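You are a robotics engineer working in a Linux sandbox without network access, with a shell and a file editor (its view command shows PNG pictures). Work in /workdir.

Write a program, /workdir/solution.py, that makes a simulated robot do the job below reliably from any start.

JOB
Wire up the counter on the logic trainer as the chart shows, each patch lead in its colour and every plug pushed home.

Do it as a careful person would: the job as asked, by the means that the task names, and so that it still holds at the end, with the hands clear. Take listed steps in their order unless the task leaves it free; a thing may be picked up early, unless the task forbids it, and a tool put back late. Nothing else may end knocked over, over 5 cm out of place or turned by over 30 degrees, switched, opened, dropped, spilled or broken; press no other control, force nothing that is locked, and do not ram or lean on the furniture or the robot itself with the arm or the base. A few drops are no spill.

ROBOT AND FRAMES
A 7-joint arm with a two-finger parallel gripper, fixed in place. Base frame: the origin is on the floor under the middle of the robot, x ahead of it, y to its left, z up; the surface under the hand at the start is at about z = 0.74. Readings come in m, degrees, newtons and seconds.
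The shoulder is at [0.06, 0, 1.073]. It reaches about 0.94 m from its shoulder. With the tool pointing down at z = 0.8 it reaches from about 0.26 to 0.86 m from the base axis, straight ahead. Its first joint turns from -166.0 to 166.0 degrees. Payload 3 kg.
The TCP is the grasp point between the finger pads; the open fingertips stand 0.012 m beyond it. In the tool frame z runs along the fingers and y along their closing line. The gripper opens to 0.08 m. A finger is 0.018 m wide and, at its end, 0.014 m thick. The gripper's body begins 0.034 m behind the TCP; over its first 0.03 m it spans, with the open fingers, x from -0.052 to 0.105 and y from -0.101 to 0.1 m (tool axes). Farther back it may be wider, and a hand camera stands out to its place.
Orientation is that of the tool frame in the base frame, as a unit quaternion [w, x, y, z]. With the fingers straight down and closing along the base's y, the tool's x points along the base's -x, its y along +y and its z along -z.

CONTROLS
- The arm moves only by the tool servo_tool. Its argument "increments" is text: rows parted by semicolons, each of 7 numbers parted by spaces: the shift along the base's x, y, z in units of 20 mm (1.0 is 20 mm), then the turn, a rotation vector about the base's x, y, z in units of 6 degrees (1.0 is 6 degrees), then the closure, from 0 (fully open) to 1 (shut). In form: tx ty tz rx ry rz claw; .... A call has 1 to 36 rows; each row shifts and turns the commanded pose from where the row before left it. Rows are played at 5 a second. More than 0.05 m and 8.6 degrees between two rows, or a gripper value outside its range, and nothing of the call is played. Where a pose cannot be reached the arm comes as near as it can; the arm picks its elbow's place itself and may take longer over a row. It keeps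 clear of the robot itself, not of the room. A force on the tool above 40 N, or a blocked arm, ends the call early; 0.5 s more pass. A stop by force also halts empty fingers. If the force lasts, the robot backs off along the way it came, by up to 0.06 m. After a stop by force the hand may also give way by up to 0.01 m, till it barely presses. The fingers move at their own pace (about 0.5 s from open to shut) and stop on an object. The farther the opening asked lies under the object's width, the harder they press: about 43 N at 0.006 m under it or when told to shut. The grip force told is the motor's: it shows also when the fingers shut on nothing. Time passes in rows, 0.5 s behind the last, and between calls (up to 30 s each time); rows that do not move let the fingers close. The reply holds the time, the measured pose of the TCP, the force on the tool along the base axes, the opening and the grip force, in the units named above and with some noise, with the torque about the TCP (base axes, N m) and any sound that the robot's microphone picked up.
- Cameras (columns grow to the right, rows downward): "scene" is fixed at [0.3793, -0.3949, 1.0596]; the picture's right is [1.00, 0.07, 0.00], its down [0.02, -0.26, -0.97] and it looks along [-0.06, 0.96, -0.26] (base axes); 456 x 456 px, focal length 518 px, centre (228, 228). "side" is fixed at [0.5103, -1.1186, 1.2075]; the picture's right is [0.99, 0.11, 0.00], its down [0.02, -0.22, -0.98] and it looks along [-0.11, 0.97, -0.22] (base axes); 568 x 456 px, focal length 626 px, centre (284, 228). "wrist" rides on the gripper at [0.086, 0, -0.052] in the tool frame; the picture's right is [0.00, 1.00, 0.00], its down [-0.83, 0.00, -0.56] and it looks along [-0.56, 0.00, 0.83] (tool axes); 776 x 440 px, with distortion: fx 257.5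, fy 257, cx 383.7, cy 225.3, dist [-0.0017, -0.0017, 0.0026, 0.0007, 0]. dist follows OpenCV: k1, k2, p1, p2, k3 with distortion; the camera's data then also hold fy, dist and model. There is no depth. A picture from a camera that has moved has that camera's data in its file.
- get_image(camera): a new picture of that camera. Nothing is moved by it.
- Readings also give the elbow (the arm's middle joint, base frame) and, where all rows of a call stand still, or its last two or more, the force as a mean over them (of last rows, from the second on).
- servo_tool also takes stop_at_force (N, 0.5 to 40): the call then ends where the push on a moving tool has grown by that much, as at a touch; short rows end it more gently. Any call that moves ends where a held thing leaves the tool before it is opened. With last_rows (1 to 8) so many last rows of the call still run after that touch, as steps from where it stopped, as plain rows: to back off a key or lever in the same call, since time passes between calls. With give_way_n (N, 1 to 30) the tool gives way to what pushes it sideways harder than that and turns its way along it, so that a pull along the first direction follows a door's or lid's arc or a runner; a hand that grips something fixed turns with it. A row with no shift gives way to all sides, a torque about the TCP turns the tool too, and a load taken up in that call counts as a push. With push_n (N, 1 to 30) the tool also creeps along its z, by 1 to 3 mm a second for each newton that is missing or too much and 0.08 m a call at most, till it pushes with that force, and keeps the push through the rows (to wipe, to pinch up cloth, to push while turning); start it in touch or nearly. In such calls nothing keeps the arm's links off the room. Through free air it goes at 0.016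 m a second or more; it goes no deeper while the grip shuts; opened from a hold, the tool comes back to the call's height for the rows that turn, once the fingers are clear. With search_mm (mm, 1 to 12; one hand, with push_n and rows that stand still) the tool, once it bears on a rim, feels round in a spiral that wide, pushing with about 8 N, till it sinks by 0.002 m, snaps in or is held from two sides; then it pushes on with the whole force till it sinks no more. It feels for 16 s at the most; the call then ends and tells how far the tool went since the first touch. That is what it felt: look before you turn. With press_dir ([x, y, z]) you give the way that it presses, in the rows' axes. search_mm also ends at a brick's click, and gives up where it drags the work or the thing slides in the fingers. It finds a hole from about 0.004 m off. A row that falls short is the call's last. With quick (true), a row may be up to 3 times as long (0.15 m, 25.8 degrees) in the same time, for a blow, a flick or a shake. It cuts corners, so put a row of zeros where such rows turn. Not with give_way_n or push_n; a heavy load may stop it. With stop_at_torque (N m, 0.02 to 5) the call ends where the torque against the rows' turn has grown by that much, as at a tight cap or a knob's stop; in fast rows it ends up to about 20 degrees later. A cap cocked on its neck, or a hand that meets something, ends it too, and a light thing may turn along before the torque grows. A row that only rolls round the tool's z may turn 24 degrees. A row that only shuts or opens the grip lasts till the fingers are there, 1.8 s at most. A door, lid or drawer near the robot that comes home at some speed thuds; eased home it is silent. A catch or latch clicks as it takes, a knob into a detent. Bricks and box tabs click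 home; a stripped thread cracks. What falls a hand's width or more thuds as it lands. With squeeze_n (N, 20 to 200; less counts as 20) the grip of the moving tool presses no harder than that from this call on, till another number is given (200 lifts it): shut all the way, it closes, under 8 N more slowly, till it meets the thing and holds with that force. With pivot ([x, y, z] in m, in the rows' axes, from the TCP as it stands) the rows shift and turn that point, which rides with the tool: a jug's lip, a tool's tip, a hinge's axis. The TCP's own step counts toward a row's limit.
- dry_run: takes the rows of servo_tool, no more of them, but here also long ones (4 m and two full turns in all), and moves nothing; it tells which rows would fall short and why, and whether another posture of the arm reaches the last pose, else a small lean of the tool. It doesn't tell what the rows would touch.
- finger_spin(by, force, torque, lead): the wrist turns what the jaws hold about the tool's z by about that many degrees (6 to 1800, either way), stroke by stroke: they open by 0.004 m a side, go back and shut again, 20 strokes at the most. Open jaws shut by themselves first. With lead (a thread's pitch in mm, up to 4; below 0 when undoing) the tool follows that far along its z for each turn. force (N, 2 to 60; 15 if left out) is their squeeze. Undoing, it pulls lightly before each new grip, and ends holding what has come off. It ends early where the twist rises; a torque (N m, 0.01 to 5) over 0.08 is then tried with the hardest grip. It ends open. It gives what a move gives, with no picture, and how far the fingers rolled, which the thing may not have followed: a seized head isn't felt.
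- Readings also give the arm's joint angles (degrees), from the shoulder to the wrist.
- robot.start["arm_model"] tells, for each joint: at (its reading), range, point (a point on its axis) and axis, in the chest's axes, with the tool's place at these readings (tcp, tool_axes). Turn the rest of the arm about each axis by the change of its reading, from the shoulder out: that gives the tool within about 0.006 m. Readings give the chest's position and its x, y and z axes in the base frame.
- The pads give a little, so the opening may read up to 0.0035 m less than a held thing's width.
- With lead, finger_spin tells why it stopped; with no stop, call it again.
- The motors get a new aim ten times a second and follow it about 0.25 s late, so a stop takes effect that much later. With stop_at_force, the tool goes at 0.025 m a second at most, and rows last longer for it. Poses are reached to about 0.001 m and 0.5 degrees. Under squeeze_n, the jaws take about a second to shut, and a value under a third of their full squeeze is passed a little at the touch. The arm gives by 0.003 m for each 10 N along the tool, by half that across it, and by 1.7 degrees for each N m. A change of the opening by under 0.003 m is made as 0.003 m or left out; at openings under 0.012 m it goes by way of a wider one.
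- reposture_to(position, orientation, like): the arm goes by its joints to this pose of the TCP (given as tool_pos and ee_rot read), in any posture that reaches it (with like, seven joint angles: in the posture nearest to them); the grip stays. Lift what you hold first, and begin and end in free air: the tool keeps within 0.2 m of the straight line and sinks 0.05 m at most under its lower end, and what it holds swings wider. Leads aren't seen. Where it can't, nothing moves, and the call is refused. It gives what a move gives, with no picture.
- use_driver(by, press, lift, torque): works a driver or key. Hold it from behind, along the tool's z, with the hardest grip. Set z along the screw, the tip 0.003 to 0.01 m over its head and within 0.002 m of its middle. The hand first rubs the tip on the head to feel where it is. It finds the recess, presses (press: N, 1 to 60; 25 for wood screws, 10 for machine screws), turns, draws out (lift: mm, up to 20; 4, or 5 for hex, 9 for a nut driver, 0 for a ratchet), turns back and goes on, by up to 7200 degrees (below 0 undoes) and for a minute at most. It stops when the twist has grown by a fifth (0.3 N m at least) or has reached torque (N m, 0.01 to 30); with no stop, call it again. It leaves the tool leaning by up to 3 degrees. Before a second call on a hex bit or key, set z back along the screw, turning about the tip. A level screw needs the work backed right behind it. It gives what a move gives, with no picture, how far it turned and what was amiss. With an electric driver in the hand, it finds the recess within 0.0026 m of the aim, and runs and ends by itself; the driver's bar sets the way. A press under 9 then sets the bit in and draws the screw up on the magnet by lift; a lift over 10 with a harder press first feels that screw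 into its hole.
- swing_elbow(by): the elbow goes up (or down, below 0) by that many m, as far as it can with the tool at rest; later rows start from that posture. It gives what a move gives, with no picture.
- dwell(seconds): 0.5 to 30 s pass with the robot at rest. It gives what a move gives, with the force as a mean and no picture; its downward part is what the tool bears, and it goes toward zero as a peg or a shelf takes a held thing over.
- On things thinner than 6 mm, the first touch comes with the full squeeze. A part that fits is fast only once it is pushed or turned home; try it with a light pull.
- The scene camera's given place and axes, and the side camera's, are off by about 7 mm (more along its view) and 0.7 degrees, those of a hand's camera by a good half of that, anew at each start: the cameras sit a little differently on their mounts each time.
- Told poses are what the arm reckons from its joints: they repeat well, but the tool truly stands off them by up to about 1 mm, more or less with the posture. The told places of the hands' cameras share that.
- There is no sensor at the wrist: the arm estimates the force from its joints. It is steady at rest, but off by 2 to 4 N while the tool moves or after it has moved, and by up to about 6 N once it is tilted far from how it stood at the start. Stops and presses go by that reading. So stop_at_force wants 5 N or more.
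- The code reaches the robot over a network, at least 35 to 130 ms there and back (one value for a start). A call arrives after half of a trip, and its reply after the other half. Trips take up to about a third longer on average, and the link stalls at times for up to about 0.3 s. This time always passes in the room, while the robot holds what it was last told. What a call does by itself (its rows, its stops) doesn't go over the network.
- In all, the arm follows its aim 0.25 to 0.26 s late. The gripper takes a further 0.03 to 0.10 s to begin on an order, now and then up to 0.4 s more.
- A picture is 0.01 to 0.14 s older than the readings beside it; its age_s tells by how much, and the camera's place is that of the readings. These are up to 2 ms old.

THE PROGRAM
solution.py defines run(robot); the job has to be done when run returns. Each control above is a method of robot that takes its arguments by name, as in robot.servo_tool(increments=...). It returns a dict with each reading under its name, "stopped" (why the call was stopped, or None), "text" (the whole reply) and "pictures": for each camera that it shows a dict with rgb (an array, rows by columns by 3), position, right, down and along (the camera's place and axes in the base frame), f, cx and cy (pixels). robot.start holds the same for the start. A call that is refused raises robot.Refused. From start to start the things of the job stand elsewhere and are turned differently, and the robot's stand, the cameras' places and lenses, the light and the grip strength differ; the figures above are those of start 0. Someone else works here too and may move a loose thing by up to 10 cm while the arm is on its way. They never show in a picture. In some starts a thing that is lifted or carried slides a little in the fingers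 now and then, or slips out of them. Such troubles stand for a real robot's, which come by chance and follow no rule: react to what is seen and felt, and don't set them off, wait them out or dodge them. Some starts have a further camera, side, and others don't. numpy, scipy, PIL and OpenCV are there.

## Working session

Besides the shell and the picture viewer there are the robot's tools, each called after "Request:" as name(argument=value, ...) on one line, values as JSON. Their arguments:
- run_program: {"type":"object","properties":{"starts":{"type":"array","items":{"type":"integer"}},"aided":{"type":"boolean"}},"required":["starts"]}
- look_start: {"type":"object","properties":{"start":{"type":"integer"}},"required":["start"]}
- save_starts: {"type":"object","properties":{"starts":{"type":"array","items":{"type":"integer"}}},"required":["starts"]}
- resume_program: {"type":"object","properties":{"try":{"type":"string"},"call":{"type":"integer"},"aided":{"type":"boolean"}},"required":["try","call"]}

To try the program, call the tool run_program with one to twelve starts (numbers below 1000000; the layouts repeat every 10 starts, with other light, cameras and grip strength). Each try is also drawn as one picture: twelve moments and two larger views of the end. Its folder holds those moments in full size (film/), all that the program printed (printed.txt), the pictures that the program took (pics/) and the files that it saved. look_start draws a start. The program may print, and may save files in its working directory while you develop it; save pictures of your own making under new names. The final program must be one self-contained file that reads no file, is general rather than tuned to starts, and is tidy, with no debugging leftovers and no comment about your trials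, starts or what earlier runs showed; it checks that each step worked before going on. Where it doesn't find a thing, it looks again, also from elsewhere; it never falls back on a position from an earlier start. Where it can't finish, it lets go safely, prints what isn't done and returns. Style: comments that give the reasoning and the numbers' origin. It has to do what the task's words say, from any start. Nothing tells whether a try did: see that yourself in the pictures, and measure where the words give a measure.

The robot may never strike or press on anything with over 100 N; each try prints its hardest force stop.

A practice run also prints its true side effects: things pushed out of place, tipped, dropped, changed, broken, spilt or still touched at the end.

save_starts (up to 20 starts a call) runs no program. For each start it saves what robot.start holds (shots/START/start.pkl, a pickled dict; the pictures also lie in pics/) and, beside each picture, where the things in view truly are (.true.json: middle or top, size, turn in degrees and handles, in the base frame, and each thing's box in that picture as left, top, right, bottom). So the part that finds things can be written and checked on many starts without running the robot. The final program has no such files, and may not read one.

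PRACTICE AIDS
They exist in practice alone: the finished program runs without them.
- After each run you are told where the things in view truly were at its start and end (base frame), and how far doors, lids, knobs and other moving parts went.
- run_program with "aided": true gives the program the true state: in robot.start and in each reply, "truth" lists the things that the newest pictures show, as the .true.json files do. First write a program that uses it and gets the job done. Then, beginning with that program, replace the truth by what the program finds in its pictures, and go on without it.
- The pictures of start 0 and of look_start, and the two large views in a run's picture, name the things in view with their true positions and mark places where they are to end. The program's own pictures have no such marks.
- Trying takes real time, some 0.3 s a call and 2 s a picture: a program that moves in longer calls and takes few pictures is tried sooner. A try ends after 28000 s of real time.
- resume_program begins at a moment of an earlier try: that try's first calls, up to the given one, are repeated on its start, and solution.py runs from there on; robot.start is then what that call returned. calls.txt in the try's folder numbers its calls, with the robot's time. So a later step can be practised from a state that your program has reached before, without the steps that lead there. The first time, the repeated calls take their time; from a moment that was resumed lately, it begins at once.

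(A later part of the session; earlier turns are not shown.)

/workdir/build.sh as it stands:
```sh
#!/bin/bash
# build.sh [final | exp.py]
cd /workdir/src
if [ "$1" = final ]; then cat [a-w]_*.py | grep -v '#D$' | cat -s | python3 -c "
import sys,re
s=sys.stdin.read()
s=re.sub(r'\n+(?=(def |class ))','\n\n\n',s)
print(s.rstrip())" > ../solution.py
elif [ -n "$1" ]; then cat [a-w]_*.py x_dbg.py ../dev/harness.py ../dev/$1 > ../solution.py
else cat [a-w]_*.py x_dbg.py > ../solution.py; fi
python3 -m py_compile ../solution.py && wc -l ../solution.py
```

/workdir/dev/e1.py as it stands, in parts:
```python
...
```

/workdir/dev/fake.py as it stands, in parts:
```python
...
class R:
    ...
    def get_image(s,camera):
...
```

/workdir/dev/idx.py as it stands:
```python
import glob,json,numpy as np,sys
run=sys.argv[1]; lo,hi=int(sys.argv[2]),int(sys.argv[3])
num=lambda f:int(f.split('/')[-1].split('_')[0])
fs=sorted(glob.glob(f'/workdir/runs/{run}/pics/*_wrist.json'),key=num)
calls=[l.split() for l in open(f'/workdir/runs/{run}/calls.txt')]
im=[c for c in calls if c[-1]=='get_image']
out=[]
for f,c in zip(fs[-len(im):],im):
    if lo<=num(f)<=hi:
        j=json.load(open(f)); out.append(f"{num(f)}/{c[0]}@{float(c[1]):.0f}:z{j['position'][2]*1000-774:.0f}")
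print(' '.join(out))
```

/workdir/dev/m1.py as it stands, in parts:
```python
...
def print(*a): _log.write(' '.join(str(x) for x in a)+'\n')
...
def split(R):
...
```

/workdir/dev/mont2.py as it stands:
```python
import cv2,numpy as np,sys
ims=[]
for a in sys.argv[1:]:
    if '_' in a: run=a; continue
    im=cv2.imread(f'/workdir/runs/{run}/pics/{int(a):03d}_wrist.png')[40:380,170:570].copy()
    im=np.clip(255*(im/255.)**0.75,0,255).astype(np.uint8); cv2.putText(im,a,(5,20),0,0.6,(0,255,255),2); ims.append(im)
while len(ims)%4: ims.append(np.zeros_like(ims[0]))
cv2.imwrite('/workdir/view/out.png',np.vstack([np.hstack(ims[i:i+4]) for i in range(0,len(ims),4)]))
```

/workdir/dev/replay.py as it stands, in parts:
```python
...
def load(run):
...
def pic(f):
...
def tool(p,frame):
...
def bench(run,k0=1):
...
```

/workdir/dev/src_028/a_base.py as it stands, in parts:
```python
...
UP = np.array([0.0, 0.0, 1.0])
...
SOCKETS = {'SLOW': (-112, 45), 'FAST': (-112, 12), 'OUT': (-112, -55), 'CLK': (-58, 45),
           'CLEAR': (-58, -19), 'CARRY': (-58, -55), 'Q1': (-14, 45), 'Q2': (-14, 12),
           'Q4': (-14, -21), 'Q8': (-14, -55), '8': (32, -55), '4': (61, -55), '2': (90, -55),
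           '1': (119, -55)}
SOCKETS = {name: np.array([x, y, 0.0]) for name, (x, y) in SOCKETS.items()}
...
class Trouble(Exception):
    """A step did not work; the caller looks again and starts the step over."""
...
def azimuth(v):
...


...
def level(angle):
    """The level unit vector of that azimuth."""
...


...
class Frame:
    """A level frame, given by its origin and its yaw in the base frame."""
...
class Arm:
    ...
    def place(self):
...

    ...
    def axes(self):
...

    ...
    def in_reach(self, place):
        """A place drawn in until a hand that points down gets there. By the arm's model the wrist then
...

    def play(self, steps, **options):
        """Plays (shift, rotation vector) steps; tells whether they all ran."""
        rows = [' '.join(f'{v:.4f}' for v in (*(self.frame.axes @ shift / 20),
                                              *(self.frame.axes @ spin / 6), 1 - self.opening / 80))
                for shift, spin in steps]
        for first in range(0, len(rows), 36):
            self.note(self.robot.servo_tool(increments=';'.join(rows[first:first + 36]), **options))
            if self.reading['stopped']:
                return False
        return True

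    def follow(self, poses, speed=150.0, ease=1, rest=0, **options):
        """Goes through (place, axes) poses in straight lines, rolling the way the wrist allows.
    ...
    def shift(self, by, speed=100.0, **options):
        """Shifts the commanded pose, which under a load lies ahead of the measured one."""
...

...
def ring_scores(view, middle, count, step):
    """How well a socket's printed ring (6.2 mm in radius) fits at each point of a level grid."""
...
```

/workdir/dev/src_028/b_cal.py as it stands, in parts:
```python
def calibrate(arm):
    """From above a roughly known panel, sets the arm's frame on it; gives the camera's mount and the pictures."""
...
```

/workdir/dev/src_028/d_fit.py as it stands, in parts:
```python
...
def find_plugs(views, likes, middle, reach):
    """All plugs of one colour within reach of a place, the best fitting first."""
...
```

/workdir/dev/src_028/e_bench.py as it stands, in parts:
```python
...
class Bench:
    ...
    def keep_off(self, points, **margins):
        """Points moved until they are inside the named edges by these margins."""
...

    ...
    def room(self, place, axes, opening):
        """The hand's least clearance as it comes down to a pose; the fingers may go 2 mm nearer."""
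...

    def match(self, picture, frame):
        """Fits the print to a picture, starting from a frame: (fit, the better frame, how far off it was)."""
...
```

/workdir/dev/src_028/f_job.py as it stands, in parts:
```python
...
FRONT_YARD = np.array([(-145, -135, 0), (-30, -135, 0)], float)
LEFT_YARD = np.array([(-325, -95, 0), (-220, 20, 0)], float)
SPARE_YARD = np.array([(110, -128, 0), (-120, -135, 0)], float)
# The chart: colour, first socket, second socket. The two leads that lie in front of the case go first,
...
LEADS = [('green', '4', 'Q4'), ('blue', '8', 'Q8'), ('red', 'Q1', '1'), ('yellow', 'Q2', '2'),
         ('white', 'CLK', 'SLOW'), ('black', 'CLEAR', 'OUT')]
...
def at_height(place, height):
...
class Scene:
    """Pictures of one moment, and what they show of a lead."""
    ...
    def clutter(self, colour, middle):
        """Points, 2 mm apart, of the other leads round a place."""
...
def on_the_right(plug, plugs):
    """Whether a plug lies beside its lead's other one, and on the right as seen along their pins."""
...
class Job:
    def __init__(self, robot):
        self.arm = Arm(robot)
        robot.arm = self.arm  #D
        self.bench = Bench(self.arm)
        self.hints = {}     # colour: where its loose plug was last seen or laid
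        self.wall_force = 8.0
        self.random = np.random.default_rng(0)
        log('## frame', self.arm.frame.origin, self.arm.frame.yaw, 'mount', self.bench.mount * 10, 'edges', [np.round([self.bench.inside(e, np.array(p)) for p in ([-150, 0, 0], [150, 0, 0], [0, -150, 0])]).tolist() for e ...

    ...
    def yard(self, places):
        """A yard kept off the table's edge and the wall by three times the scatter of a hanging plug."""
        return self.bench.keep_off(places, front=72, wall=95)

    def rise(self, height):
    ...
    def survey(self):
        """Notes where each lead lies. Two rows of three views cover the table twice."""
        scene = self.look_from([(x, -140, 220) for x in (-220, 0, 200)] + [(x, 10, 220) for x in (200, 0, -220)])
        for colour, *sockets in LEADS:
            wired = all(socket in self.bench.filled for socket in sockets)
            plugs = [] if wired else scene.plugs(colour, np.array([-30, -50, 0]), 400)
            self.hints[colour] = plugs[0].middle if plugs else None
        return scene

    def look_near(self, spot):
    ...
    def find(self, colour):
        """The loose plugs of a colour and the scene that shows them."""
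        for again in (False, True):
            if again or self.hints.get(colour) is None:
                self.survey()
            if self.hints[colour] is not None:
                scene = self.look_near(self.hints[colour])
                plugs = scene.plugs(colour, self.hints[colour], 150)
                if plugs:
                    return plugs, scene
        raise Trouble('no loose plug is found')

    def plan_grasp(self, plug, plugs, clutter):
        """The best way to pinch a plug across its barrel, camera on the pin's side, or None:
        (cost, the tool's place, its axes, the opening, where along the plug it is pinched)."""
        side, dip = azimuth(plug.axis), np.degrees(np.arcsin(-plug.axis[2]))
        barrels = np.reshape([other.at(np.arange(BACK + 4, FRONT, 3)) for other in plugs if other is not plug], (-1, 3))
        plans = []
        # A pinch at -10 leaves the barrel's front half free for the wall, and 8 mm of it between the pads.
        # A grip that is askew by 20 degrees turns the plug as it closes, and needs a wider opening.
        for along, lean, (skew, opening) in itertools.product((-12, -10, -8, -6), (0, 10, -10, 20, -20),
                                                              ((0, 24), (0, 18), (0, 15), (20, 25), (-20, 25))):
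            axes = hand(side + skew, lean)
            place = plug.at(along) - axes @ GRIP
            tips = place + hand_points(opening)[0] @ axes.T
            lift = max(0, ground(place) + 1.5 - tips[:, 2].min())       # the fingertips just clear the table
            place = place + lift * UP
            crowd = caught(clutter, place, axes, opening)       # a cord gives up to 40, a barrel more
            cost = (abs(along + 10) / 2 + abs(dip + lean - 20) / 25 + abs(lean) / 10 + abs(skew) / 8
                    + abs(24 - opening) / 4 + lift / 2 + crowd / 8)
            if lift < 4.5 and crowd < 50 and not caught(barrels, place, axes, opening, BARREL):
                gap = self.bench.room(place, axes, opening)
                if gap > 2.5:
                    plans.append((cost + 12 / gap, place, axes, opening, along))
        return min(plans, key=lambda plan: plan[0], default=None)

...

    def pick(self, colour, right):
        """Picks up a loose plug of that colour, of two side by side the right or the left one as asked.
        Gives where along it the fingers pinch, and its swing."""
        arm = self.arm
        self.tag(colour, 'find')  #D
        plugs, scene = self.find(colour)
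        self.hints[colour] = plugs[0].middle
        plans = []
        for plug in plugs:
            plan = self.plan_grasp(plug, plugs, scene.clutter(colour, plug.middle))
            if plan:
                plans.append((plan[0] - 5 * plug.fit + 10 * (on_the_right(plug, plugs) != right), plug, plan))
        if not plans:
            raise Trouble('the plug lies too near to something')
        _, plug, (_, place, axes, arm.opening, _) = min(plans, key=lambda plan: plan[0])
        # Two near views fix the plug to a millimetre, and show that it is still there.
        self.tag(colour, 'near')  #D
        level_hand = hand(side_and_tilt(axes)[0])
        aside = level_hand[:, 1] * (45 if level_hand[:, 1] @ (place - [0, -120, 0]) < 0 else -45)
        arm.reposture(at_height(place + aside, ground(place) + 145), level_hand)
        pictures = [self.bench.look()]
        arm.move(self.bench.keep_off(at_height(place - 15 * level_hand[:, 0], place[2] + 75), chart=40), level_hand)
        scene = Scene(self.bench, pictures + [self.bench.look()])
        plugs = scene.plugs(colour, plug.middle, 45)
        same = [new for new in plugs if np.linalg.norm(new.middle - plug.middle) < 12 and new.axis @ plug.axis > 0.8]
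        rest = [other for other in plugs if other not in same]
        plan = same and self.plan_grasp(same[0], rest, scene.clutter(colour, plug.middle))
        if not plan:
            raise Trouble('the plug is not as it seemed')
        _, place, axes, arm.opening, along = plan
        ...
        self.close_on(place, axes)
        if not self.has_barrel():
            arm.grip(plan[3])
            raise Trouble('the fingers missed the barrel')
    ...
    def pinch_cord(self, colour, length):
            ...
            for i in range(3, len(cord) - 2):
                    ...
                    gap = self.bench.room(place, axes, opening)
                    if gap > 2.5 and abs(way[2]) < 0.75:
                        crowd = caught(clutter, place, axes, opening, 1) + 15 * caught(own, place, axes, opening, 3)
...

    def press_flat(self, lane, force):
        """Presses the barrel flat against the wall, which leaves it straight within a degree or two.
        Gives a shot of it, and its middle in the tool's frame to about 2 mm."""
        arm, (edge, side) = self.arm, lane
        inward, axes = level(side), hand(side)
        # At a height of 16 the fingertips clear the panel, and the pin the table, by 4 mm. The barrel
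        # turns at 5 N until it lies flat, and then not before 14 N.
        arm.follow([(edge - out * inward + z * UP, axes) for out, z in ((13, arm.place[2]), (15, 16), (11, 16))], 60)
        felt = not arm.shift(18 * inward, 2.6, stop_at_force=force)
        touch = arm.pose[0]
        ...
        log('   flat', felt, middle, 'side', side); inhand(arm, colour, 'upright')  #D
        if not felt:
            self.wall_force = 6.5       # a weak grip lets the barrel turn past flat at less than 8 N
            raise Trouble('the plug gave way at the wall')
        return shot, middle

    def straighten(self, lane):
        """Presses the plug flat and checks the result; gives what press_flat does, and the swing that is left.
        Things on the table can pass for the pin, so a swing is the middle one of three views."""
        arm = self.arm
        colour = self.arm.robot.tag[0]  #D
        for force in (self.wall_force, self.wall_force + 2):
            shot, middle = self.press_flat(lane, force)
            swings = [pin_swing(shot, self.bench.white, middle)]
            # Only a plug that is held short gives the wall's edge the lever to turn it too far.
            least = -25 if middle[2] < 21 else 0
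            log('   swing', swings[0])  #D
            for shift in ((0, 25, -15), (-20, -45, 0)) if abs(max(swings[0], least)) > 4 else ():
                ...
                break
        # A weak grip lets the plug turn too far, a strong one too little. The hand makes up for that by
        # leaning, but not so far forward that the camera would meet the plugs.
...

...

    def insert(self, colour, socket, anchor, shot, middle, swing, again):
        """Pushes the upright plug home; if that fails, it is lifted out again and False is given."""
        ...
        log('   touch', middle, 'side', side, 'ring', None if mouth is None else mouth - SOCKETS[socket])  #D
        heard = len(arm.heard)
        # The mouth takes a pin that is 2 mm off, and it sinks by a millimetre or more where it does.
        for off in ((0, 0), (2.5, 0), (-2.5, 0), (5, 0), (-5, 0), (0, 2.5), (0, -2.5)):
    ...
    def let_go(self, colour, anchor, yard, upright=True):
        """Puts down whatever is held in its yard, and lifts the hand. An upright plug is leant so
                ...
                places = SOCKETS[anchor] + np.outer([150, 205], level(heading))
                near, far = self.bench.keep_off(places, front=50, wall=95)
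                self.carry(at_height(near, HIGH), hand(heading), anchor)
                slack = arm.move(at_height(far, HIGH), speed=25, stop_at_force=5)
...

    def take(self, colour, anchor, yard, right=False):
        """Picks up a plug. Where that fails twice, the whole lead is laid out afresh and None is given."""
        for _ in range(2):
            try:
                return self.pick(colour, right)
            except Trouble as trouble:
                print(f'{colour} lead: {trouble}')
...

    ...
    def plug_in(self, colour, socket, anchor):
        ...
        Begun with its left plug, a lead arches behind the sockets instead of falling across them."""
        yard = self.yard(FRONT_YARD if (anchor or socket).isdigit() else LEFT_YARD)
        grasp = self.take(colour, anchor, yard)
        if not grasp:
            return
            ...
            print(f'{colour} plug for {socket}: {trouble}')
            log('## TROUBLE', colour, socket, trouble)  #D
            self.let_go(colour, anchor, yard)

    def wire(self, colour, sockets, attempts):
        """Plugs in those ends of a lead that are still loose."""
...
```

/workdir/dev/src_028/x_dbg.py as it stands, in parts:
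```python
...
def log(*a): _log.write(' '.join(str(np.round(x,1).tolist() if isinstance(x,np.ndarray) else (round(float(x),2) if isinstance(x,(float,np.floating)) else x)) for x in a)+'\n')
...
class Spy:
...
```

```bash
cd /workdir; python3 dev/idx.py 029_start111 547 720; cat dev/harness.py; cat dev/fake.py | head -30
```

```text
547/497@1000:z129 557/506@1025:z218 559/508@1027:z216 561/510@1028:z203 563/512@1034:z164 565/514@1035:z112 574/523@1061:z122 582/530@1078:z128 584/532@1081:z112 588/536@1088:z106 600/548@1111:z217 602/550@1112:z217 604/552@1114:z202 606/554@1118:z163 608/556@1120:z107 613/560@1127:z217 615/562@1128:z218 617/564@1130:z202 619/566@1134:z163 621/568@1136:z106 626/573@1147:z137 642/588@1197:z202 644/590@1198:z202 646/592@1200:z203 648/594@1203:z217 650/596@1205:z218 652/598@1206:z202 654/600@1214:z163 656/602@1215:z124 662/608@1229:z217 664/610@1231:z217 666/612@1232:z202 668/614@1240:z163 670/616@1241:z126 677/622@1255:z273 679/624@1257:z272 681/626@1259:z272 683/628@1261:z273 685/630@1263:z272 687/632@1265:z271 689/634@1272:z216 691/636@1274:z219 693/638@1275:z201 701/645@1302:z217 703/647@1303:z217 705/649@1305:z202 707/651@1312:z164 709/653@1314:z123 716/659@1327:z217 718/661@1329:z218 720/663@1330:z201

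import glob, json, re, os
def _load(png):
    c=json.load(open(png[:-4]+'.json')); c['rgb']=cv2.imread(png)[:,:,::-1].copy(); return c
def revive(robot, runs):
    """Job rebuilt from the first of the earlier runs whose tool pose matches the resumed moment."""
    global find_trainer
    start=robot.dwell(seconds=0.5); start['pictures']=robot.get_image(camera='wrist')['pictures']
    robot=Spy(robot); robot.start=start; robot.truth=start.get('truth',[])
    for run,call in runs:
        run='/workdir/runs/'+run
        L=open(run+'/log.txt').read().split('\n')
        v=[float(x) for x in re.findall(r'-?\d+\.?\d*',[l for l in L if l.startswith('## frame')][0])]
        fr,m=Frame(v[:3],v[3]),np.array(v[4:10])/10
        P=pickle.load(open(run+'/pics.pkl','rb'))
        last=[p for p in P if p['n']<=call][-1]; now=Frame(*last['frame'])
        ln=[l for l in L if re.match(r'\s+\d+ (serv|repo)',l) and int(l.split()[0])<=call][-1]
        pl=np.array(eval(re.search(r'\[.*?\]',ln).group(0)))
        if np.linalg.norm(now.to_base(pl)-np.array(robot.start['tool_pos'])*1000)<4: break
    else: raise Exception('no run matches')
    fs=[f for f in sorted(glob.glob(run+'/pics/*.png'),key=lambda f:int(f.split('/')[-1].split('_')[0])) if not f.split('/')[-1].startswith('000')]
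    def ft(arm):
        k=[p['tag'][1] for p in P].index('find'); arm.frame=fr; return m,[_load(f) for f in fs[k-5:k]]
    find_trainer=ft
    job=Job(robot); job.arm.frame=now
    job.arm.opening=0 if job.arm.width<13 else job.arm.width
    log('## revived',run,call)
    return job
# dry test of the motion code with a stub robot: checks row limits and argument ranges
import sys,os; os.makedirs('/tmp/fk',exist_ok=True); os.chdir('/tmp/fk')
import numpy as np, json, glob, cv2
src=open('/workdir/solution.py').read(); exec(compile(src,'solution.py','exec'))
pic=json.load(open('/workdir/start0/pics/000_wrist.json')); pic['rgb']=cv2.imread('/workdir/start0/pics/000_wrist.png')[:,:,::-1].copy()
class R:
    class Refused(Exception): pass
    def __init__(s):
        s.p=np.array([0.3612,0.3239,1.0817]); s.R=Rotation.from_quat([0,1,0,0]); s.t=0; s.w=.08; s.q7=47
        s.start=s.out(); s.start['pictures']={'wrist':pic}; s.off=(np.array(pic['position'])-s.p)@s.R.as_matrix(); s.M=np.array([pic['right'],pic['down'],pic['along']])@s.R.as_matrix()
    def out(s,**k):
        x,y,z,w=s.R.as_quat(); return dict(tool_pos=s.p.tolist(),ee_rot=[w,x,y,z],ft_force=[0,0,0],width=s.w,stopped=None,time_s=round(s.t,1),**{'joint angles':[0]*6+[s.q7]})|k
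    def servo_tool(s,increments,**k):
        rows=np.array([[float(v) for v in r.split()] for r in increments.split(';')]); assert 1<=len(rows)<=36
        assert k.get('push_n',1)<=30
        for r in rows:
            assert np.linalg.norm(r[:3])<2.5 and np.linalg.norm(r[3:6])*6<8.6,r
            b=azimuth(s.p-[.06,0,0]); s.p=s.p+r[:3]*.02; s.R=Rotation.from_rotvec(r[3:6]*6,degrees=True)*s.R; s.w=max(.0108,.08*(1-r[6])); s.t+=.2
            s.q7+=wrap(azimuth(s.p-[.06,0,0])-b)-r[5]*6
        s.t+=.5
        if k.get('stop_at_force') in (8,10) and abs(rows[:,2].sum())<.01: s.p-=rows[:,:3].sum(0)*.02*.45; return s.out(stopped='force')
        if k.get('stop_at_force')==7:
            s.k=getattr(s,'k',0)+1; s.p[2]+=.008 if s.k%2 else .004; return s.out(stopped='force')
        if 'push_n' in k: s.p[2]-=.008
        return s.out(heard='snap') if 'push_n' in k else s.out()
    def reposture_to(s,position,orientation,like):
        s.p=np.array(position); w,x,y,z=orientation; s.R=Rotation.from_quat([x,y,z,w]); s.q7=like[6]; s.t+=4; return s.out()
    def get_image(s,camera):
        A=s.M@s.R.as_matrix().T
        return {'pictures':{camera:pic|dict(position=(s.p+s.R.as_matrix()@s.off).tolist(),right=A[0],down=A[1],along=A[2])}}
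```

```bash
cd /workdir; cat > dev/t67.py <<'E'
exec(open('/workdir/dev/replay.py').read().split("if __name__")[0])
for k0 in (1,0,2):
    try: b,fs=bench('029_start111',k0); break
    except Trouble: pass
b.filled={'4':'green','Q4':'green','8':'blue','Q8':'blue','Q1':'red','1':'red','Q2':'yellow','2':'yellow','CLK':'white','SLOW':'white','CLEAR':'black'}
b.arm.frame=b.match(pic(fs[582]),b.arm.frame)[1]
j=Job.__new__(Job); j.bench=b; j.arm=b.arm
for pair in ((600,602,604),(606,608),(613,615,617),(619,621)):
    ps=[pic(fs[n]) for n in pair]
    sc=Scene(b,ps); t=tool(ps[-1],b.arm.frame)[0]
    plugs=find_plugs(sc.views,sc.likes['black'],t*[1,1,0],150 if len(pair)>2 else 60)[:3]
    print(pair,'tool',t.round(0))
    for p in plugs:
        plan=j.plan_grasp(p,[p],sc.clutter('black',p.middle))
        print('  ',p.middle.round(1),round(azimuth(p.axis)),round(p.fit,2),round(np.linalg.norm(p.middle-SOCKETS['CLEAR'])),plan and (round(plan[0],1),plan[1].round()))
E
python3 dev/t67.py; python3 dev/mont2.py 029_start111 602 604 606 608
```

```text
(600, 602, 604) tool [-252.  -84.  150.]
   [-191.7  -59.7  -23.7] -118 0.86 142 (np.float64(2.2), array([-187.,  -52.,  -19.]))
   [-194.8  -65.4  -10.7] -116 0.53 145 (np.float64(2.7), array([-194.,  -64.,    6.]))
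   [-417.4 -188.5  -25.2] -98 0.45 398 None
(606, 608) tool [-180.  -38.   55.]
(613, 615, 617) tool [-192. -109.  150.]
   [-197.1  -56.1  -25. ] -125 0.85 146 (np.float64(2.8), array([-192.,  -49.,  -20.]))
   [-60.7 -20.3  11.2] -132 0.64 12 (np.float64(1.8), array([-55., -14.,  22.]))
   [-56.7  48.2   5.2] -127 0.26 67 (np.float64(7.5), array([-52.,  54.,  14.]))
(619, 621) tool [-183.  -36.   54.]
   [-194.5  -51.9  -26.6] 52 0.23 143 (np.float64(1.1), array([-200.,  -59.,  -18.]))
   [-168.6  -29.6  -27.9] 159 0.13 115 (np.float64(5.5), array([-160.,  -33.,  -20.]))
```

View /workdir/view/out.png

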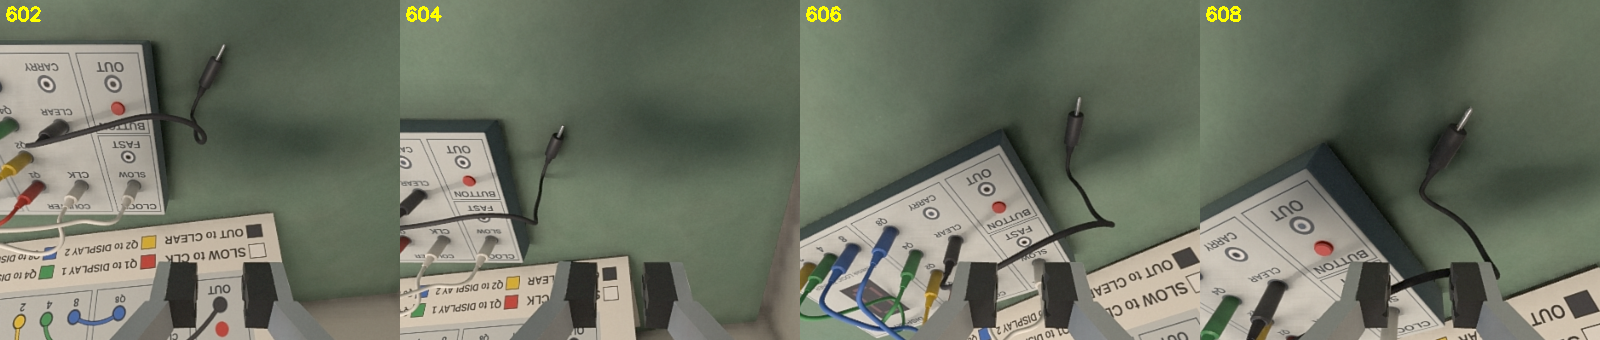

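```bash
cd /workdir; python3 - <<'E'
def sub(path, pairs):
    s=open(path).read()
    for a,b in pairs:
        assert s.count(a)==1,(s.count(a),a)
        s=s.replace(a,b)
    open(path,'w').write(s)
sub('src/a_base.py',[('''    def play(self, steps''','''    def reaches(self, place, axes):
        """Whether the tool gets to a pose at all; fingers that lean outwards bring the wrist nearer."""
        under_wrist = place - 210 * (axes[:, 2] + UP)
        return np.linalg.norm(self.in_reach(under_wrist) - under_wrist) < 20

    def play(self, steps''')])
sub('src/f_job.py',[
('''SPARE_YARD =''','''LEFT_REST = np.array([(-345, -130, 0), (-245, -15, 0)], float)      # to put down, further from case and chart
SPARE_YARD ='''),
('''        self.wall_force = 8.0
''',''),
('''        """A yard kept off the table's edge and the wall by three times the scatter of a hanging plug."""
        return self.bench.keep_off(places, front=72, wall=95)
''','''        """A yard within reach, kept off the table's edge and the wall by three times the scatter of a hanging plug."""
        return self.bench.keep_off(np.array([self.arm.in_reach(place) for place in places]), front=72, wall=95)
'''),
('''                if gap > 2.5:
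                    plans.append((cost''','''                if gap > 2.5 and self.arm.reaches(place, axes):
                    plans.append((cost'''),
('''    def pick(self, colour, right):
        """Picks up a loose plug of that colour, of two side by side the right or the left one as asked.
        Gives where along it the fingers pinch, and its swing."""
''','''    def pick(self, colour, right, again):
        """Picks up a loose plug of that colour: of two side by side the right or the left one as asked,
        else the one that was put down last. Gives where along it the fingers pinch, and its swing."""
'''),
('''        self.hints[colour] = plugs[0].middle
        plans = []
''','''        hint, self.hints[colour] = self.hints[colour], plugs[0].middle
        plans = []
'''),
('''                plans.append((plan[0] - 5 * plug.fit + 10 * (on_the_right(plug, plugs) != right), plug, plan))
''','''                unwanted = 10 * (on_the_right(plug, plugs) != right) + np.linalg.norm((plug.middle - hint)[:2]) / 20
                plans.append((plan[0] - 5 * plug.fit + unwanted, plug, plan))
'''),
('''        rest = [other for other in plugs if other not in same]
''','''        if again and not same and plug.fit > 0.7:       # a finger on its cord may stir it between the near views
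            same = [plug]
        rest = [other for other in plugs if other not in same]
'''),
('''                    if gap > 2.5 and abs(way[2]) < 0.75:''','''                    if gap > 2.5 and abs(way[2]) < 0.75 and arm.reaches(place, axes):'''),
('''    def press_flat(self, lane, force):
        """Presses the barrel flat against the wall, which leaves it straight within a degree or two.
        Gives a shot of it, and its middle in the tool's frame to about 2 mm."""
''','''    def press_flat(self, lane, force, travel):
        """Presses the barrel flat against the wall, which leaves it straight within a degree or two. Gives
        a shot of it, its middle in the tool's frame to about 2 mm, and whether the wall was felt."""
'''),
('''        # At a height of 16 the fingertips clear the panel, and the pin the table, by 4 mm. The barrel
        # turns at 5 N until it lies flat, and then not before 14 N.
''','''        # At a height of 16 the fingertips clear the panel, and the pin the table, by 4 mm.
'''),
('arm.shift(18 * inward, 2.6','arm.shift(travel * inward, 2.6'),
('''        if not felt:
            self.wall_force = 6.5       # a weak grip lets the barrel turn past flat at less than 8 N
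            raise Trouble('the plug gave way at the wall')
        return shot, middle
''','''        return shot, middle, felt
'''),
('''        """Presses the plug flat and checks the result; gives what press_flat does, and the swing that is left.
''','''        """Presses the plug flat and checks the result; gives its shot, its middle and the swing that is left.
'''),
('''        for force in (self.wall_force, self.wall_force + 2):
            shot, middle = self.press_flat(lane, force)
''','''        # The barrel turns at a sixth of the grip's force until it lies flat, after 6 to 13 mm of travel,
        # and on over the wall's edge at a third. A stop wants 6 N to stand out from the arm's friction.
        usual = np.clip(arm.reading['grasp_force'] / 3.8, 6, 8)
        log('   grip', arm.reading['grasp_force'], usual)  #D
        for force, travel in ((usual, 13), (usual + 2, 17)):
            shot, middle, felt = self.press_flat(lane, force, travel)
'''),
('''            least = -25 if middle[2] < 21 else 0
''','''            least = -25 if middle[2] < 21 or not felt else 0
'''),
('''        # A weak grip lets the plug turn too far''','''        if not felt and swing >= 12:
            raise Trouble('it has not met the wall')
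        # A weak grip lets the plug turn too far'''),
('''    def insert(self, colour''','''    def stir(self, place, axes):
        """Takes the pin from a socket's mouth once round it, which shoves cord out beyond the barrel's rim."""
        spots = [place + 9 * level(angle) for angle in range(0, 391, 30)]
        spots = [at_height(place, self.arm.place[2]), place] + [s for s in spots if self.bench.room(s, axes, 11) > 2]
        self.arm.follow([(spot, axes) for spot in spots], 25, stop_at_force=6)
        log('## stirred', len(spots) - 2, self.arm.reading['stopped'])  #D

    def insert(self, colour'''),
('''        heard = len(arm.heard)
        # The mouth takes''','''        # A clear ring fits by over 0.85. Cord that lies across it would be trapped and keep the plug from going home.
        if again or ring_scores(shots[1][0], SOCKETS[socket], 8, 0.25).max() < 0.84:
            self.stir(at_height(aim, floor + 1.2), axes)
        heard = len(arm.heard)
        # The mouth takes'''),
('''                near, far = self.bench.keep_off(places, front=50, wall=95)
''','''                near, far = (arm.in_reach(place) for place in self.bench.keep_off(places, front=50, wall=95))
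'''),
('''        for _ in range(2):
            try:
                return self.pick(colour, right)
''','''        for again in (False, True):
            try:
                return self.pick(colour, right, again)
'''),
('''        yard = self.yard(FRONT_YARD if (anchor or socket).isdigit() else LEFT_YARD)
        grasp = self.take(colour, anchor, yard)
''','''        yards = (FRONT_YARD, FRONT_YARD) if (anchor or socket).isdigit() else (LEFT_YARD, LEFT_REST)
        yard, rest = map(self.yard, yards)
        grasp = self.take(colour, anchor, rest)
'''),
('''            log('## TROUBLE', colour, socket, trouble)  #D
            self.let_go(colour, anchor, yard)
''','''            log('## TROUBLE', colour, socket, trouble)  #D
            self.let_go(colour, anchor, rest)
'''),
])
E
cat > dev/h2.py <<'E'

import glob, json
def _pic(f):
    j=json.load(open(f)); j['rgb']=cv2.imread(f.replace('.json','.png'))[:,:,::-1].copy(); return j
def revive2(robot, run, filled):
    """Job rebuilt from the pictures of a final-build try."""
    global find_trainer
    num=lambda f:int(f.split('/')[-1].split('_')[0])
    fs=sorted(glob.glob(f'/workdir/runs/{run}/pics/*_wrist.json'),key=num)
    class Fake:
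        def __init__(s,k): s.ps=[_pic(f) for f in fs[k:k+5]]; s.i=0; s.frame=Frame()
        def reposture(s,*a,**k): pass
        move=reposture
        def picture(s): s.i+=1; return s.ps[s.i-1]
    for k in (1,0,2):
        try: a=Fake(k); res=calibrate(a); break
        except Trouble: pass
    start=robot.dwell(seconds=0.5); start['pictures']=robot.get_image(camera='wrist')['pictures']
    robot=Spy(robot); robot.start=start; robot.truth=start.get('truth',[])
    def ft(arm): arm.frame=a.frame; return res
    find_trainer=ft
    job=Job(robot); job.arm.opening=0 if job.arm.width<13 else job.arm.width
    for c,*ss in LEADS:
        for s in ss:
            if s in filled.split(): job.bench.filled[s]=c
    return job
E
python3 dev/idx.py 029_start112 225 300; python3 dev/idx.py 029_start114 560 620;  python3 dev/idx.py 029_start111 500 550; ./build.sh final; python3 dev/lint.py; python3 dev/fake.py
```

```text
234/202@399:z217 236/204@400:z218 238/206@401:z201 240/208@405:z164 242/210@406:z106 257/223@442:z217 259/225@443:z217 261/227@445:z202 263/229@448:z162 265/231@450:z107 275/240@472:z122 283/247@490:z128 293/256@517:z217 295/258@519:z217 297/260@520:z202 299/262@524:z164
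566/514@1042:z128 568/516@1043:z143 570/518@1045:z143 573/521@1054:z116 577/525@1060:z113 590/538@1084:z217 592/540@1085:z218 594/542@1086:z203 597/544@1096:z163 599/546@1097:z108 608/555@1120:z122 615/562@1134:z128 617/564@1138:z110
504/455@919:z218 506/457@921:z217 508/459@922:z201 510/461@925:z272 512/463@927:z272 514/465@929:z273 516/467@931:z272 518/469@934:z272 520/471@936:z272 522/473@945:z218 524/475@947:z217 526/477@948:z202 528/479@954:z163 530/481@956:z107 540/490@982:z122 547/497@1000:z129
1421 ../solution.py
never called run
longest [(120, 1361), (120, 1211), (120, 893), (120, 651), (120, 559), (119, 1100), (119, 835), (119, 790), (119, 523), (119, 481), (119, 188), (118, 1238), (118, 957), (117, 1235), (117, 1202), (117, 1157), (117, 945), (117, 623), (117, 577), (117, 545), (116, 988), (116, 942), (116, 932), (116, 695), (116, 679)]Traceback (most recent call last):
  File "/workdir/dev/fake.py", line 40, in <module>
    run(R())
    ~~~^^^^^
  File "solution.py", line 1416, in run
  File "solution.py", line 1390, in wire
  File "solution.py", line 1369, in plug_in
  File "solution.py", line 1173, in straighten
KeyError: 'grasp_force'
```

```bash
cd /workdir; sed -i "s/ft_force=\[0,0,0\],/ft_force=[0,0,0],grasp_force=30,/" dev/fake.py; python3 dev/fake.py; sed -n '217,224p' runs/029_start112/calls.txt; sed -n '533,539p' runs/029_start114/calls.txt;  sed -n '469,474p' runs/029_start111/calls.txt
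cat dev/h2.py > dev/e1.py; cat >> dev/e1.py <<'E'
def run(robot):
    t=robot.start['time_s']
    if t<500:
        job=revive2(robot,'029_start112','4 Q4 8 Q8'); job.wire('red',['Q1','1'],3)
    elif t<1000:
        job=revive2(robot,'029_start111','4 Q4 8 Q8 Q1 1 Q2 2 CLK SLOW'); job.wire('black',['CLEAR','OUT'],4)
    else:
        job=revive2(robot,'029_start114','4 Q4 8 Q8 Q1 1 Q2 2 CLK SLOW'); job.wire('black',['CLEAR','OUT'],3)
E
./build.sh e1.py; cat dev/g.sh
```

```text
217 426.0 s servo_tool
218 429.0 s servo_tool
219 431.7 s servo_tool
220 432.7 s servo_tool
221 439.8 s servo_tool
222 441.8 s reposture_to
223 441.9 s get_image
224 443.1 s servo_tool
533 1073.9 s servo_tool
534 1075.6 s servo_tool
535 1081.2 s servo_tool
536 1081.9 s servo_tool
537 1083.6 s reposture_to
538 1083.6 s get_image
539 1084.9 s servo_tool
469 933.8 s get_image
470 935.8 s servo_tool
471 935.9 s get_image
472 945.2 s reposture_to
473 945.4 s get_image
474 946.7 s servo_tool
1577 ../solution.py
#!/bin/bash
# g.sh run startpattern count [occurrence] : compact log from a pattern on, without joint angles
n=$(grep -n "$2" /workdir/runs/$1/log.txt | sed -n "${4:-1}p" | cut -d: -f1); sed -n "$n,\$p" /workdir/runs/$1/log.txt | grep -v '   track' | head -$3 | sed -e 's/ q \[[^]]*\]//' -e "s/{'stopped': .stopped in row \([0-9]*\)[^,}]*/STOP\1/" -e "s/, 'press_dir': \[0, 0, -1\]//" -e 's/ [0-9]*s / /' -e 's/ serv [0-9.]*//' -e "s/'out of reach, approached as far as the arm can'/REACH/" | cut -c1-150
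```

Request:
resume_program(try="029_start112", call=221, aided=true)

```text
start 112: the program ran to its end; ended at 634 s after 102 calls; force stops 0; side effects: none; picture: runs/032_start112/film.png
truly, at the start (base frame, m): white patch lead middle [0.595, 0.304, 0.742]; white patch plug middle [0.528, 0.239, 0.746], turned -35.0 degrees; white patch plug middle [0.558, 0.219, 0.746], turned -35.0 degrees; black patch lead middle [0.258, 0.619, 0.743]; black patch plug middle [0.166, 0.605, 0.746], turned -70.0 degrees; black patch plug middle [0.178, 0.571, 0.746], turned -70.0 degrees; red patch lead middle [0.163, 0.761, 0.742]; red patch plug middle [0.091, 0.702, 0.746], turned -39.0 degrees; red patch plug middle [0.119, 0.679, 0.746], turned -39.0 degrees; yellow patch lead middle [0.623, 0.454, 0.742]; yellow patch plug middle [0.571, 0.413, 0.746], turned -48.0 degrees; yellow patch plug middle [0.596, 0.387, 0.746], turned -48.0 degrees; green patch lead middle [0.157, 0.456, 0.742]; green patch plug middle [0.223, 0.39, 0.746], turned 56.0 degrees; green patch plug middle [0.243, 0.42, 0.746], turned 56.0 degrees; blue patch lead middle [0.414, 0.306, 0.742]
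truly, at the end (base frame, m): white patch lead middle [0.595, 0.304, 0.742]; white patch plug middle [0.528, 0.239, 0.746], turned -35.0 degrees; white patch plug middle [0.558, 0.219, 0.746], turned -35.0 degrees; black patch lead middle [0.281, 0.435, 0.772]; black patch plug middle [0.168, 0.508, 0.747], turned -126.0 degrees; black patch plug middle [0.326, 0.315, 0.749], turned -17.0 degrees; red patch lead middle [0.439, 0.451, 0.838]; red patch plug middle [0.405, 0.368, 0.785], turned -38.0 degrees; red patch plug middle [0.397, 0.534, 0.785], turned -1.0 degrees; yellow patch lead middle [0.623, 0.454, 0.742]; yellow patch plug middle [0.571, 0.413, 0.746], turned -48.0 degrees; yellow patch plug middle [0.596, 0.387, 0.746], turned -48.0 degrees; green patch lead middle [0.394, 0.464, 0.81]; green patch plug middle [0.346, 0.492, 0.785], turned -106.0 degrees; green patch plug middle [0.368, 0.413, 0.785], turned 57.0 degrees; blue patch lead middle [0.37, 0.479, 0.834]
```

Request:
resume_program(try="029_start114", call=536, aided=true)

```text
start 114: the program ran to its end; ended at 1457 s after 205 calls; force stops 0; side effects: none; picture: runs/033_start114/film.png
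truly, at the start (base frame, m): white patch lead middle [0.509, 0.002, 0.742]; white patch plug middle [0.429, 0.048, 0.746], turned -109.0 degrees; white patch plug middle [0.417, 0.015, 0.746], turned -109.0 degrees; black patch lead middle [0.635, 0.498, 0.742]; black patch plug middle [0.544, 0.516, 0.746], turned -90.0 degrees; black patch plug middle [0.544, 0.48, 0.746], turned -90.0 degrees; red patch lead middle [0.495, 0.57, 0.742]; red patch plug middle [0.404, 0.588, 0.746], turned -90.0 degrees; red patch plug middle [0.404, 0.552, 0.746], turned -90.0 degrees; yellow patch lead middle [0.684, 0.105, 0.742]; yellow patch plug middle [0.59, 0.121, 0.746], turned -72.0 degrees; yellow patch plug middle [0.601, 0.087, 0.746], turned -72.0 degrees; green patch lead middle [0.439, 0.458, 0.742]; green patch plug middle [0.395, 0.376, 0.746], turned -17.0 degrees; green patch plug middle [0.429, 0.365, 0.746], turned -17.0 degrees; blue patch lead middle [0.418, 0.088, 0.742]
truly, at the end (base frame, m): white patch lead middle [0.585, 0.38, 0.806]; white patch plug middle [0.608, 0.418, 0.785], turned 107.0 degrees; white patch plug middle [0.615, 0.364, 0.785], turned -27.0 degrees; black patch lead middle [0.517, 0.417, 0.811]; black patch plug middle [0.509, 0.405, 0.785], turned -67.0 degrees; black patch plug middle [0.551, 0.356, 0.785], turned -12.0 degrees; red patch lead middle [0.606, 0.225, 0.812]; red patch plug middle [0.539, 0.176, 0.785], turned -68.0 degrees; red patch plug middle [0.621, 0.32, 0.785], turned -36.0 degrees; yellow patch lead middle [0.603, 0.247, 0.833]; yellow patch plug middle [0.535, 0.204, 0.785], turned -45.0 degrees; yellow patch plug middle [0.588, 0.316, 0.785], turned -2.0 degrees; green patch lead middle [0.582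, 0.263, 0.809]; green patch plug middle [0.555, 0.312, 0.785], turned -111.0 degrees; green patch plug middle [0.531, 0.233, 0.785], turned 21.0 degrees; blue patch lead middle [0.56, 0.299, 0.807]
black plug for CLEAR: it has fallen over
```

```bash
cd /workdir; for r in runs/032* runs/033*; do echo $r; cat $r/printed.txt; grep -v "serv\|repo\|track" $r/log.txt | cut -c1-170; done
```

```text
runs/032_start112
## frame [370.9, 494.9, 774.5] -50.12 mount [-28.6, -6.4, -85.6, -2.7, -1.5, -0.9] edges [[136.0, 186.0, 309.0], [292.0, 591.0, 428.0], [225.0, 200.0, 63.0]]
## ===== red Q1 0
   plugs red [(0.96, [-338, -82, -28], -78, -5), (0.95, [-303, -75, -28], -78, -4)]
   plugs yellow [(0.76, [190, 104, -29], -86, 0), (0.75, [226, 106, -29], -89, 0)]
   plugs white [(0.81, [331, -33, -25], -78, -8), (0.79, [297, -42, -25], -75, -4)]
   plugs black [(0.76, [-140, -146, -29], -165, 0), (0.69, [109, -149, -25], -26, 19), (0.46, [354, 79, -26], -88, -2)]
   plugs red [(0.98, [-339, -82, -29], -79, -3), (0.96, [-303, -74, -29], -79, -3)]
   plugs red [(1.0, [-339, -81, -29], -81, 2), (1.0, [-303, -75, -29], -80, 3), (0.6, [-334, -85, -17], -106, 43)]
## grasp [-305.1, -65.3, -20.5] 1.59 -80.0 0.0 24 -10 crowd 0
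## table c [25.2, -1.0, 83.5] tilt 90 | [([-338, -82, -29], -79, 0), ([-303, -75, -29], -79, 0)]
## hang c [9.6, 0.5, 7.7] tilt 90 | [([-350, -116, 99], -113, 85), ([-306, -76, 377], 48, 0)]
## laid c [9.6, 0.6, 7.8] tilt 90 | [([-335, -116, -26], -128, 18), ([-204, 37, 142], 47, 0)]
   seen 0.87 prior 87.44 beta 89.44 c [10.3, 0.0, 8.3] lane [-140.0, 13.0, 0.0]
## before c [10.5, 0.0, 7.6] tilt 90 | [([-334, -111, -26], -109, 17), ([-179, 10, 62], 0, 0)]
   grip 38.9 8.0
   flat True [-4.1, -0.0, 21.1] side 0
## upright c [-2.7, -0.4, 20.5] tilt 1 | [([-325, -87, -26], -128, 18), ([-165, 12, 56], -10, 89)]
   swing 2.15
## hover c [-3.0, -0.3, 19.6] tilt 1 | [([-215, -17, -26], -148, 18), ([-13, 45, 39], -40, 89)]
   touch [-2.2, -0.0, 19.4] side -30 ring [0.0, -0.4, 0.0]
## stirred 14 None
   felt (0, 0) depth 4.0 hand [-0.2, -0.6, 4.0]
   pushed 12 0  depth 7.7 F [0.9, -2.1, -12.4]
   pushed 24 0  depth 9.2 F [1.7, -1.2, -23.6]
   pushed 29 0 snap depth 16.3 F [-0.2, -3.4, -17.9]
   pushed on depth 17.5 F [1.1, -1.1, -28.3]
## in snap c [-2.1, -0.4, 16.2] tilt 2 | [([-195, -6, -27], -135, 14), ([-14, 45, 10], -41, 89)]
   sprang -0.49 [-2.0, 9.0, 1.2]
## up c [-5.2, -1.2, 140.5] tilt 1 | [([-195, -6, -27], -135, 14), ([-14, 45, 10], -41, 89)]
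## ===== red 1 1
   plugs red [(0.98, [-196, -5, -26], -127, 10), (0.41, [-148, 62, -7], 58, -19)]
   plugs red [(1.01, [-196, -6, -26], -128, 10), (0.39, [-150, 58, -7], 58, -19), (0.36, [-151, 59, -17], -124, 34)]
## grasp [-190.8, 1.6, -16.9] 2.61 -128.0 0.0 24 -10 crowd 0
## table c [23.7, -0.8, 84.7] tilt 76 | [([-195, -6, -27], -135, 14), ([-14, 45, 10], -41, 89)]
   seen 0.93 prior 79.81 beta 77.81 c [9.6, 0.0, 9.5] lane [-140.0, 13.0, 0.0]
## before c [9.2, -0.2, 10.0] tilt 77 | [([-179, 13, 60], -7, 13), ([-14, 44, 10], 0, 90)]
   grip 39.2 8.0
   flat True [-2.5, -0.0, 18.6] side 0
## upright c [-2.1, 0.1, 18.1] tilt 0 | [([-166, 12, 58], 0, 90), ([-14, 45, 10], 0, 90)]
   swing 0.73
## hover c [-2.1, -0.4, 17.8] tilt 1 | [([119, -55, 39], -78, 89), ([-14, 45, 10], 0, 90)]
   touch [-1.5, -0.0, 17.7] side -45 ring [-0.4, -1.3, 0.0]
   felt (0, 0) depth 3.2 hand [0.4, -0.6, 3.2]
   pushed 12 0  depth 8.5 F [1.5, 0.8, -10.0]
   pushed 24 0  depth 9.7 F [0.4, 0.7, -23.6]
   pushed 29 0 snap depth 17.1 F [2.9, 0.0, -28.2]
   pushed on depth 17.1 F [0.6, -0.0, -27.7]
## in snap c [-1.2, -0.5, 15.1] tilt 1 | [([119, -56, 10], -78, 89), ([-14, 45, 10], 0, 90)]
   sprang -0.47 [-0.7, 7.9, -1.3]
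## up c [-5.6, -2.3, 139.7] tilt 1 | [([119, -56, 10], 0, 90), ([-14, 45, 10], 0, 90)]
runs/033_start114
black plug for CLEAR: it has fallen over
## frame [579.5, 300.9, 774.4] -83.24 mount [23.5, 4.8, -48.6, -0.9, 0.3, -1.4] edges [[153.0, 129.0, 290.0], [280.0, 578.0, 447.0], [211.0, 246.0, 79.0]]
## ===== black CLEAR 0
   plugs black [(0.85, [-153, -139, -28], 175, -2), (0.77, [86, -177, -29], -37, 0), (0.36, [353, -146, -25], 62, 19)]
   plugs black [(0.82, [-153, -139, -29], 173, 2), (0.32, [1, -101, -27], -24, 11)]
   plugs black [(0.83, [-152, -139, -28], 175, 2), (0.52, [-155, -137, -20], -178, 26), (0.47, [-158, -135, -13], -158, 59)]
## grasp [-142.6, -139.5, -20.3] 3.15 175.0 0.0 24 -10 crowd 0
## table c [24.9, 0.3, 83.0] tilt 90 | [([-153, -138, -28], 175, 0), ([86, -176, -28], -37, 0)]
## hang c [10.4, -0.3, 8.3] tilt 90 | [([-306, -76, 377], 48, 0), ([-375, -115, 115], -103, 81)]
## laid c [11.1, -0.5, 7.9] tilt 90 | [([-203, 41, 142], 48, 0), ([-307, -105, -25], -123, 18)]
   seen 0.72 prior 87.69 beta 93.69 c [10.6, -0.7, 8.0] lane [-140.0, 13.0, 0.0]
## before c [10.1, -0.1, 8.4] tilt 94 | [([-178, 13, 63], 3, -4), ([-342, -120, -25], -146, 17)]
   grip 37.7 8.0
   flat True [-1.8, -0.3, 20.3] side 0
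## upright c [-3.2, -0.3, 20.5] tilt 0 | [([-167, 13, 56], 0, 90), ([-324, -108, -25], -115, 18)]
   swing -0.04
## hover c [-3.0, 0.5, 21.3] tilt 0 | [([-59, -19, 38], 0, 90), ([-248, -62, -25], -134, 18)]
   touch [-2.6, -0.3, 21.1] side -30 ring None
## stirred 14 None
   felt (0, 0) depth 5.8 hand [-0.5, 0.1, 5.8]
   pushed 12 0  depth 9.4 F [0.7, 1.0, -12.1]
   pushed 24 0  depth 12.0 F [3.3, 2.9, -24.9]
   pushed 29 0  depth 12.5 F [2.0, 0.9, -28.1]
   pushed 29 3.5  depth 13.4 F [1.3, 1.6, -29.1]
   pushed 29 -7  depth 13.0 F [3.7, 0.7, -29.9]
## in  c [-1.8, -0.4, 19.9] tilt 3 | [([-59, -18, 13], -64, 88), ([-259, -60, -25], -170, 17)]
   sprang 0.47 [-0.7, 4.6, 2.4]
## pulled [3.5, -6.9, 12.2] [0.6, 2.2, 0.2] 
## TROUBLE stuck
## unplug press_again CLEAR -30 [-59.5, -19.1, 28.5]
## unplug press_again CLEAR 15 [-59.3, -18.7, 28.7]
## unplug press_again CLEAR -75 [-58.7, -18.2, 28.1]
## unplug press_again CLEAR -120 [-58.3, -19.2, 28.6]
## TROUBLE black CLEAR it has fallen over
## ===== black CLEAR 1
   plugs black [(0.35, [90, 13, 9], -97, -17), (0.33, [-73, -18, 12], -34, 7), (0.3, [-187, -80, -23], -12, -7)]
## trainer slid [-2.1, 0.9, 0.0] 0.66 0.78
   plugs black [(0.86, [-268, -55, -28], 160, 4), (0.68, [-74, -18, 9], -35, 16), (0.38, [353, -156, -25], -106, -7)]
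   plugs black [(0.85, [-268, -54, -28], 160, 4), (0.39, [-121, -62, 7], -69, -10), (0.36, [-119, 29, 17], 62, 44)]
   plugs black [(0.93, [-267, -55, -29], 161, 2)]
## grasp [-258.1, -58.0, -20.5] 1.25 161.0 0.0 24 -10 crowd 0
## table c [24.7, 0.2, 82.4] tilt 89 | [([-73, -16, 9], -33, 18), ([-268, -55, -28], 161, 1)]
## hang c [11.1, -0.6, 7.5] tilt 89 | [([-324, -128, 126], -129, 65), ([-307, -74, 378], 49, 1)]
## laid c [11.2, -0.7, 6.8] tilt 89 | [([-308, -102, -25], -157, 18), ([-203, 39, 144], 48, 1)]
   seen 0.76 prior 87.93 beta 87.93 c [9.8, -0.7, 7.8] lane [-140.0, 13.0, 0.0]
## before c [9.8, -0.4, 7.5] tilt 89 | [([-314, -93, -25], -161, 18), ([-179, 14, 62], 2, 1)]
   grip 41.8 8.0
   flat True [-1.0, -0.5, 16.8] side 0
## upright c [-2.4, -0.3, 17.8] tilt 0 | [([-299, -94, -25], -138, 18), ([-166, 14, 59], 0, 90)]
   swing -2.04
## hover c [-1.8, 0.1, 17.4] tilt 0 | [([-232, -58, -25], -175, 18), ([-59, -20, 38], 0, 90)]
   touch [-1.6, -0.3, 17.5] side -30 ring [0.0, 0.2, 0.0]
   felt (0, 0) depth 3.8 hand [-0.9, 0.3, 3.8]
   pushed 12 0  depth 8.6 F [2.3, 0.5, -11.6]
   pushed 24 0 snap depth 14.2 F [4.8, 2.2, -24.0]
   pushed on depth 14.3 F [3.1, 1.8, -25.0]
## in snap c [-2.0, -0.3, 17.1] tilt 2 | [([-231, -57, -25], 177, 18), ([-59, -18, 11], -19, 89)]
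   sprang -0.16 [-1.8, 4.5, -1.3]
## up c [-3.9, -0.5, 139.1] tilt 1 | [([-231, -57, -25], 177, 18), ([-59, -19, 11], -19, 89)]
## ===== black OUT 2
   plugs black [(0.85, [-232, -58, -25], 159, 18)]
   plugs black [(0.96, [-232, -57, -24], 159, 12)]
## grasp [-223.2, -60.5, -15.1] 0.73 159.0 0.0 24 -10 crowd 0
## table c [24.1, 0.6, 85.1] tilt 72 | [([-231, -57, -25], 177, 18), ([-59, -19, 11], -19, 89)]
   seen 0.72 prior 78.5 beta 70.5 c [8.9, -0.7, 10.3] lane [-86.0, -85.0, 0.0]
## before c [8.4, -0.9, 11.4] tilt 72 | [([-87, -125, 59], 107, 18), ([-59, -19, 11], 0, 90)]
   grip 42.1 8.0
   flat True [-4.6, -0.5, 20.3] side 90
## upright c [-3.8, -0.5, 19.5] tilt 1 | [([-87, -109, 57], 125, 89), ([-59, -18, 11], 0, 90)]
   swing 0.11
## hover c [-4.1, 0.0, 18.7] tilt 1 | [([-113, -55, 40], -74, 89), ([-58, -19, 11], 0, 90)]
   touch [-3.7, -0.3, 19.1] side -110 ring [0.1, -0.0, 0.0]
   felt (0, 0) depth 8.0 hand [-0.5, 0.3, 8.0]
   pushed 12 0  depth 9.8 F [1.2, -2.4, -12.8]
   pushed 24 0 snap depth 14.2 F [0.8, -3.6, -23.2]
   pushed on depth 14.3 F [-0.5, -1.0, -22.1]
## in snap c [-3.4, 0.3, 18.7] tilt 2 | [([-112, -54, 11], -75, 89), ([-58, -19, 11], 0, 90)]
   sprang 0.08 [-3.5, 5.7, 2.4]
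## up c [-4.9, 2.0, 137.2] tilt 1 | [([-112, -54, 11], -74, 89), ([-58, -19, 11], 0, 90)]
```

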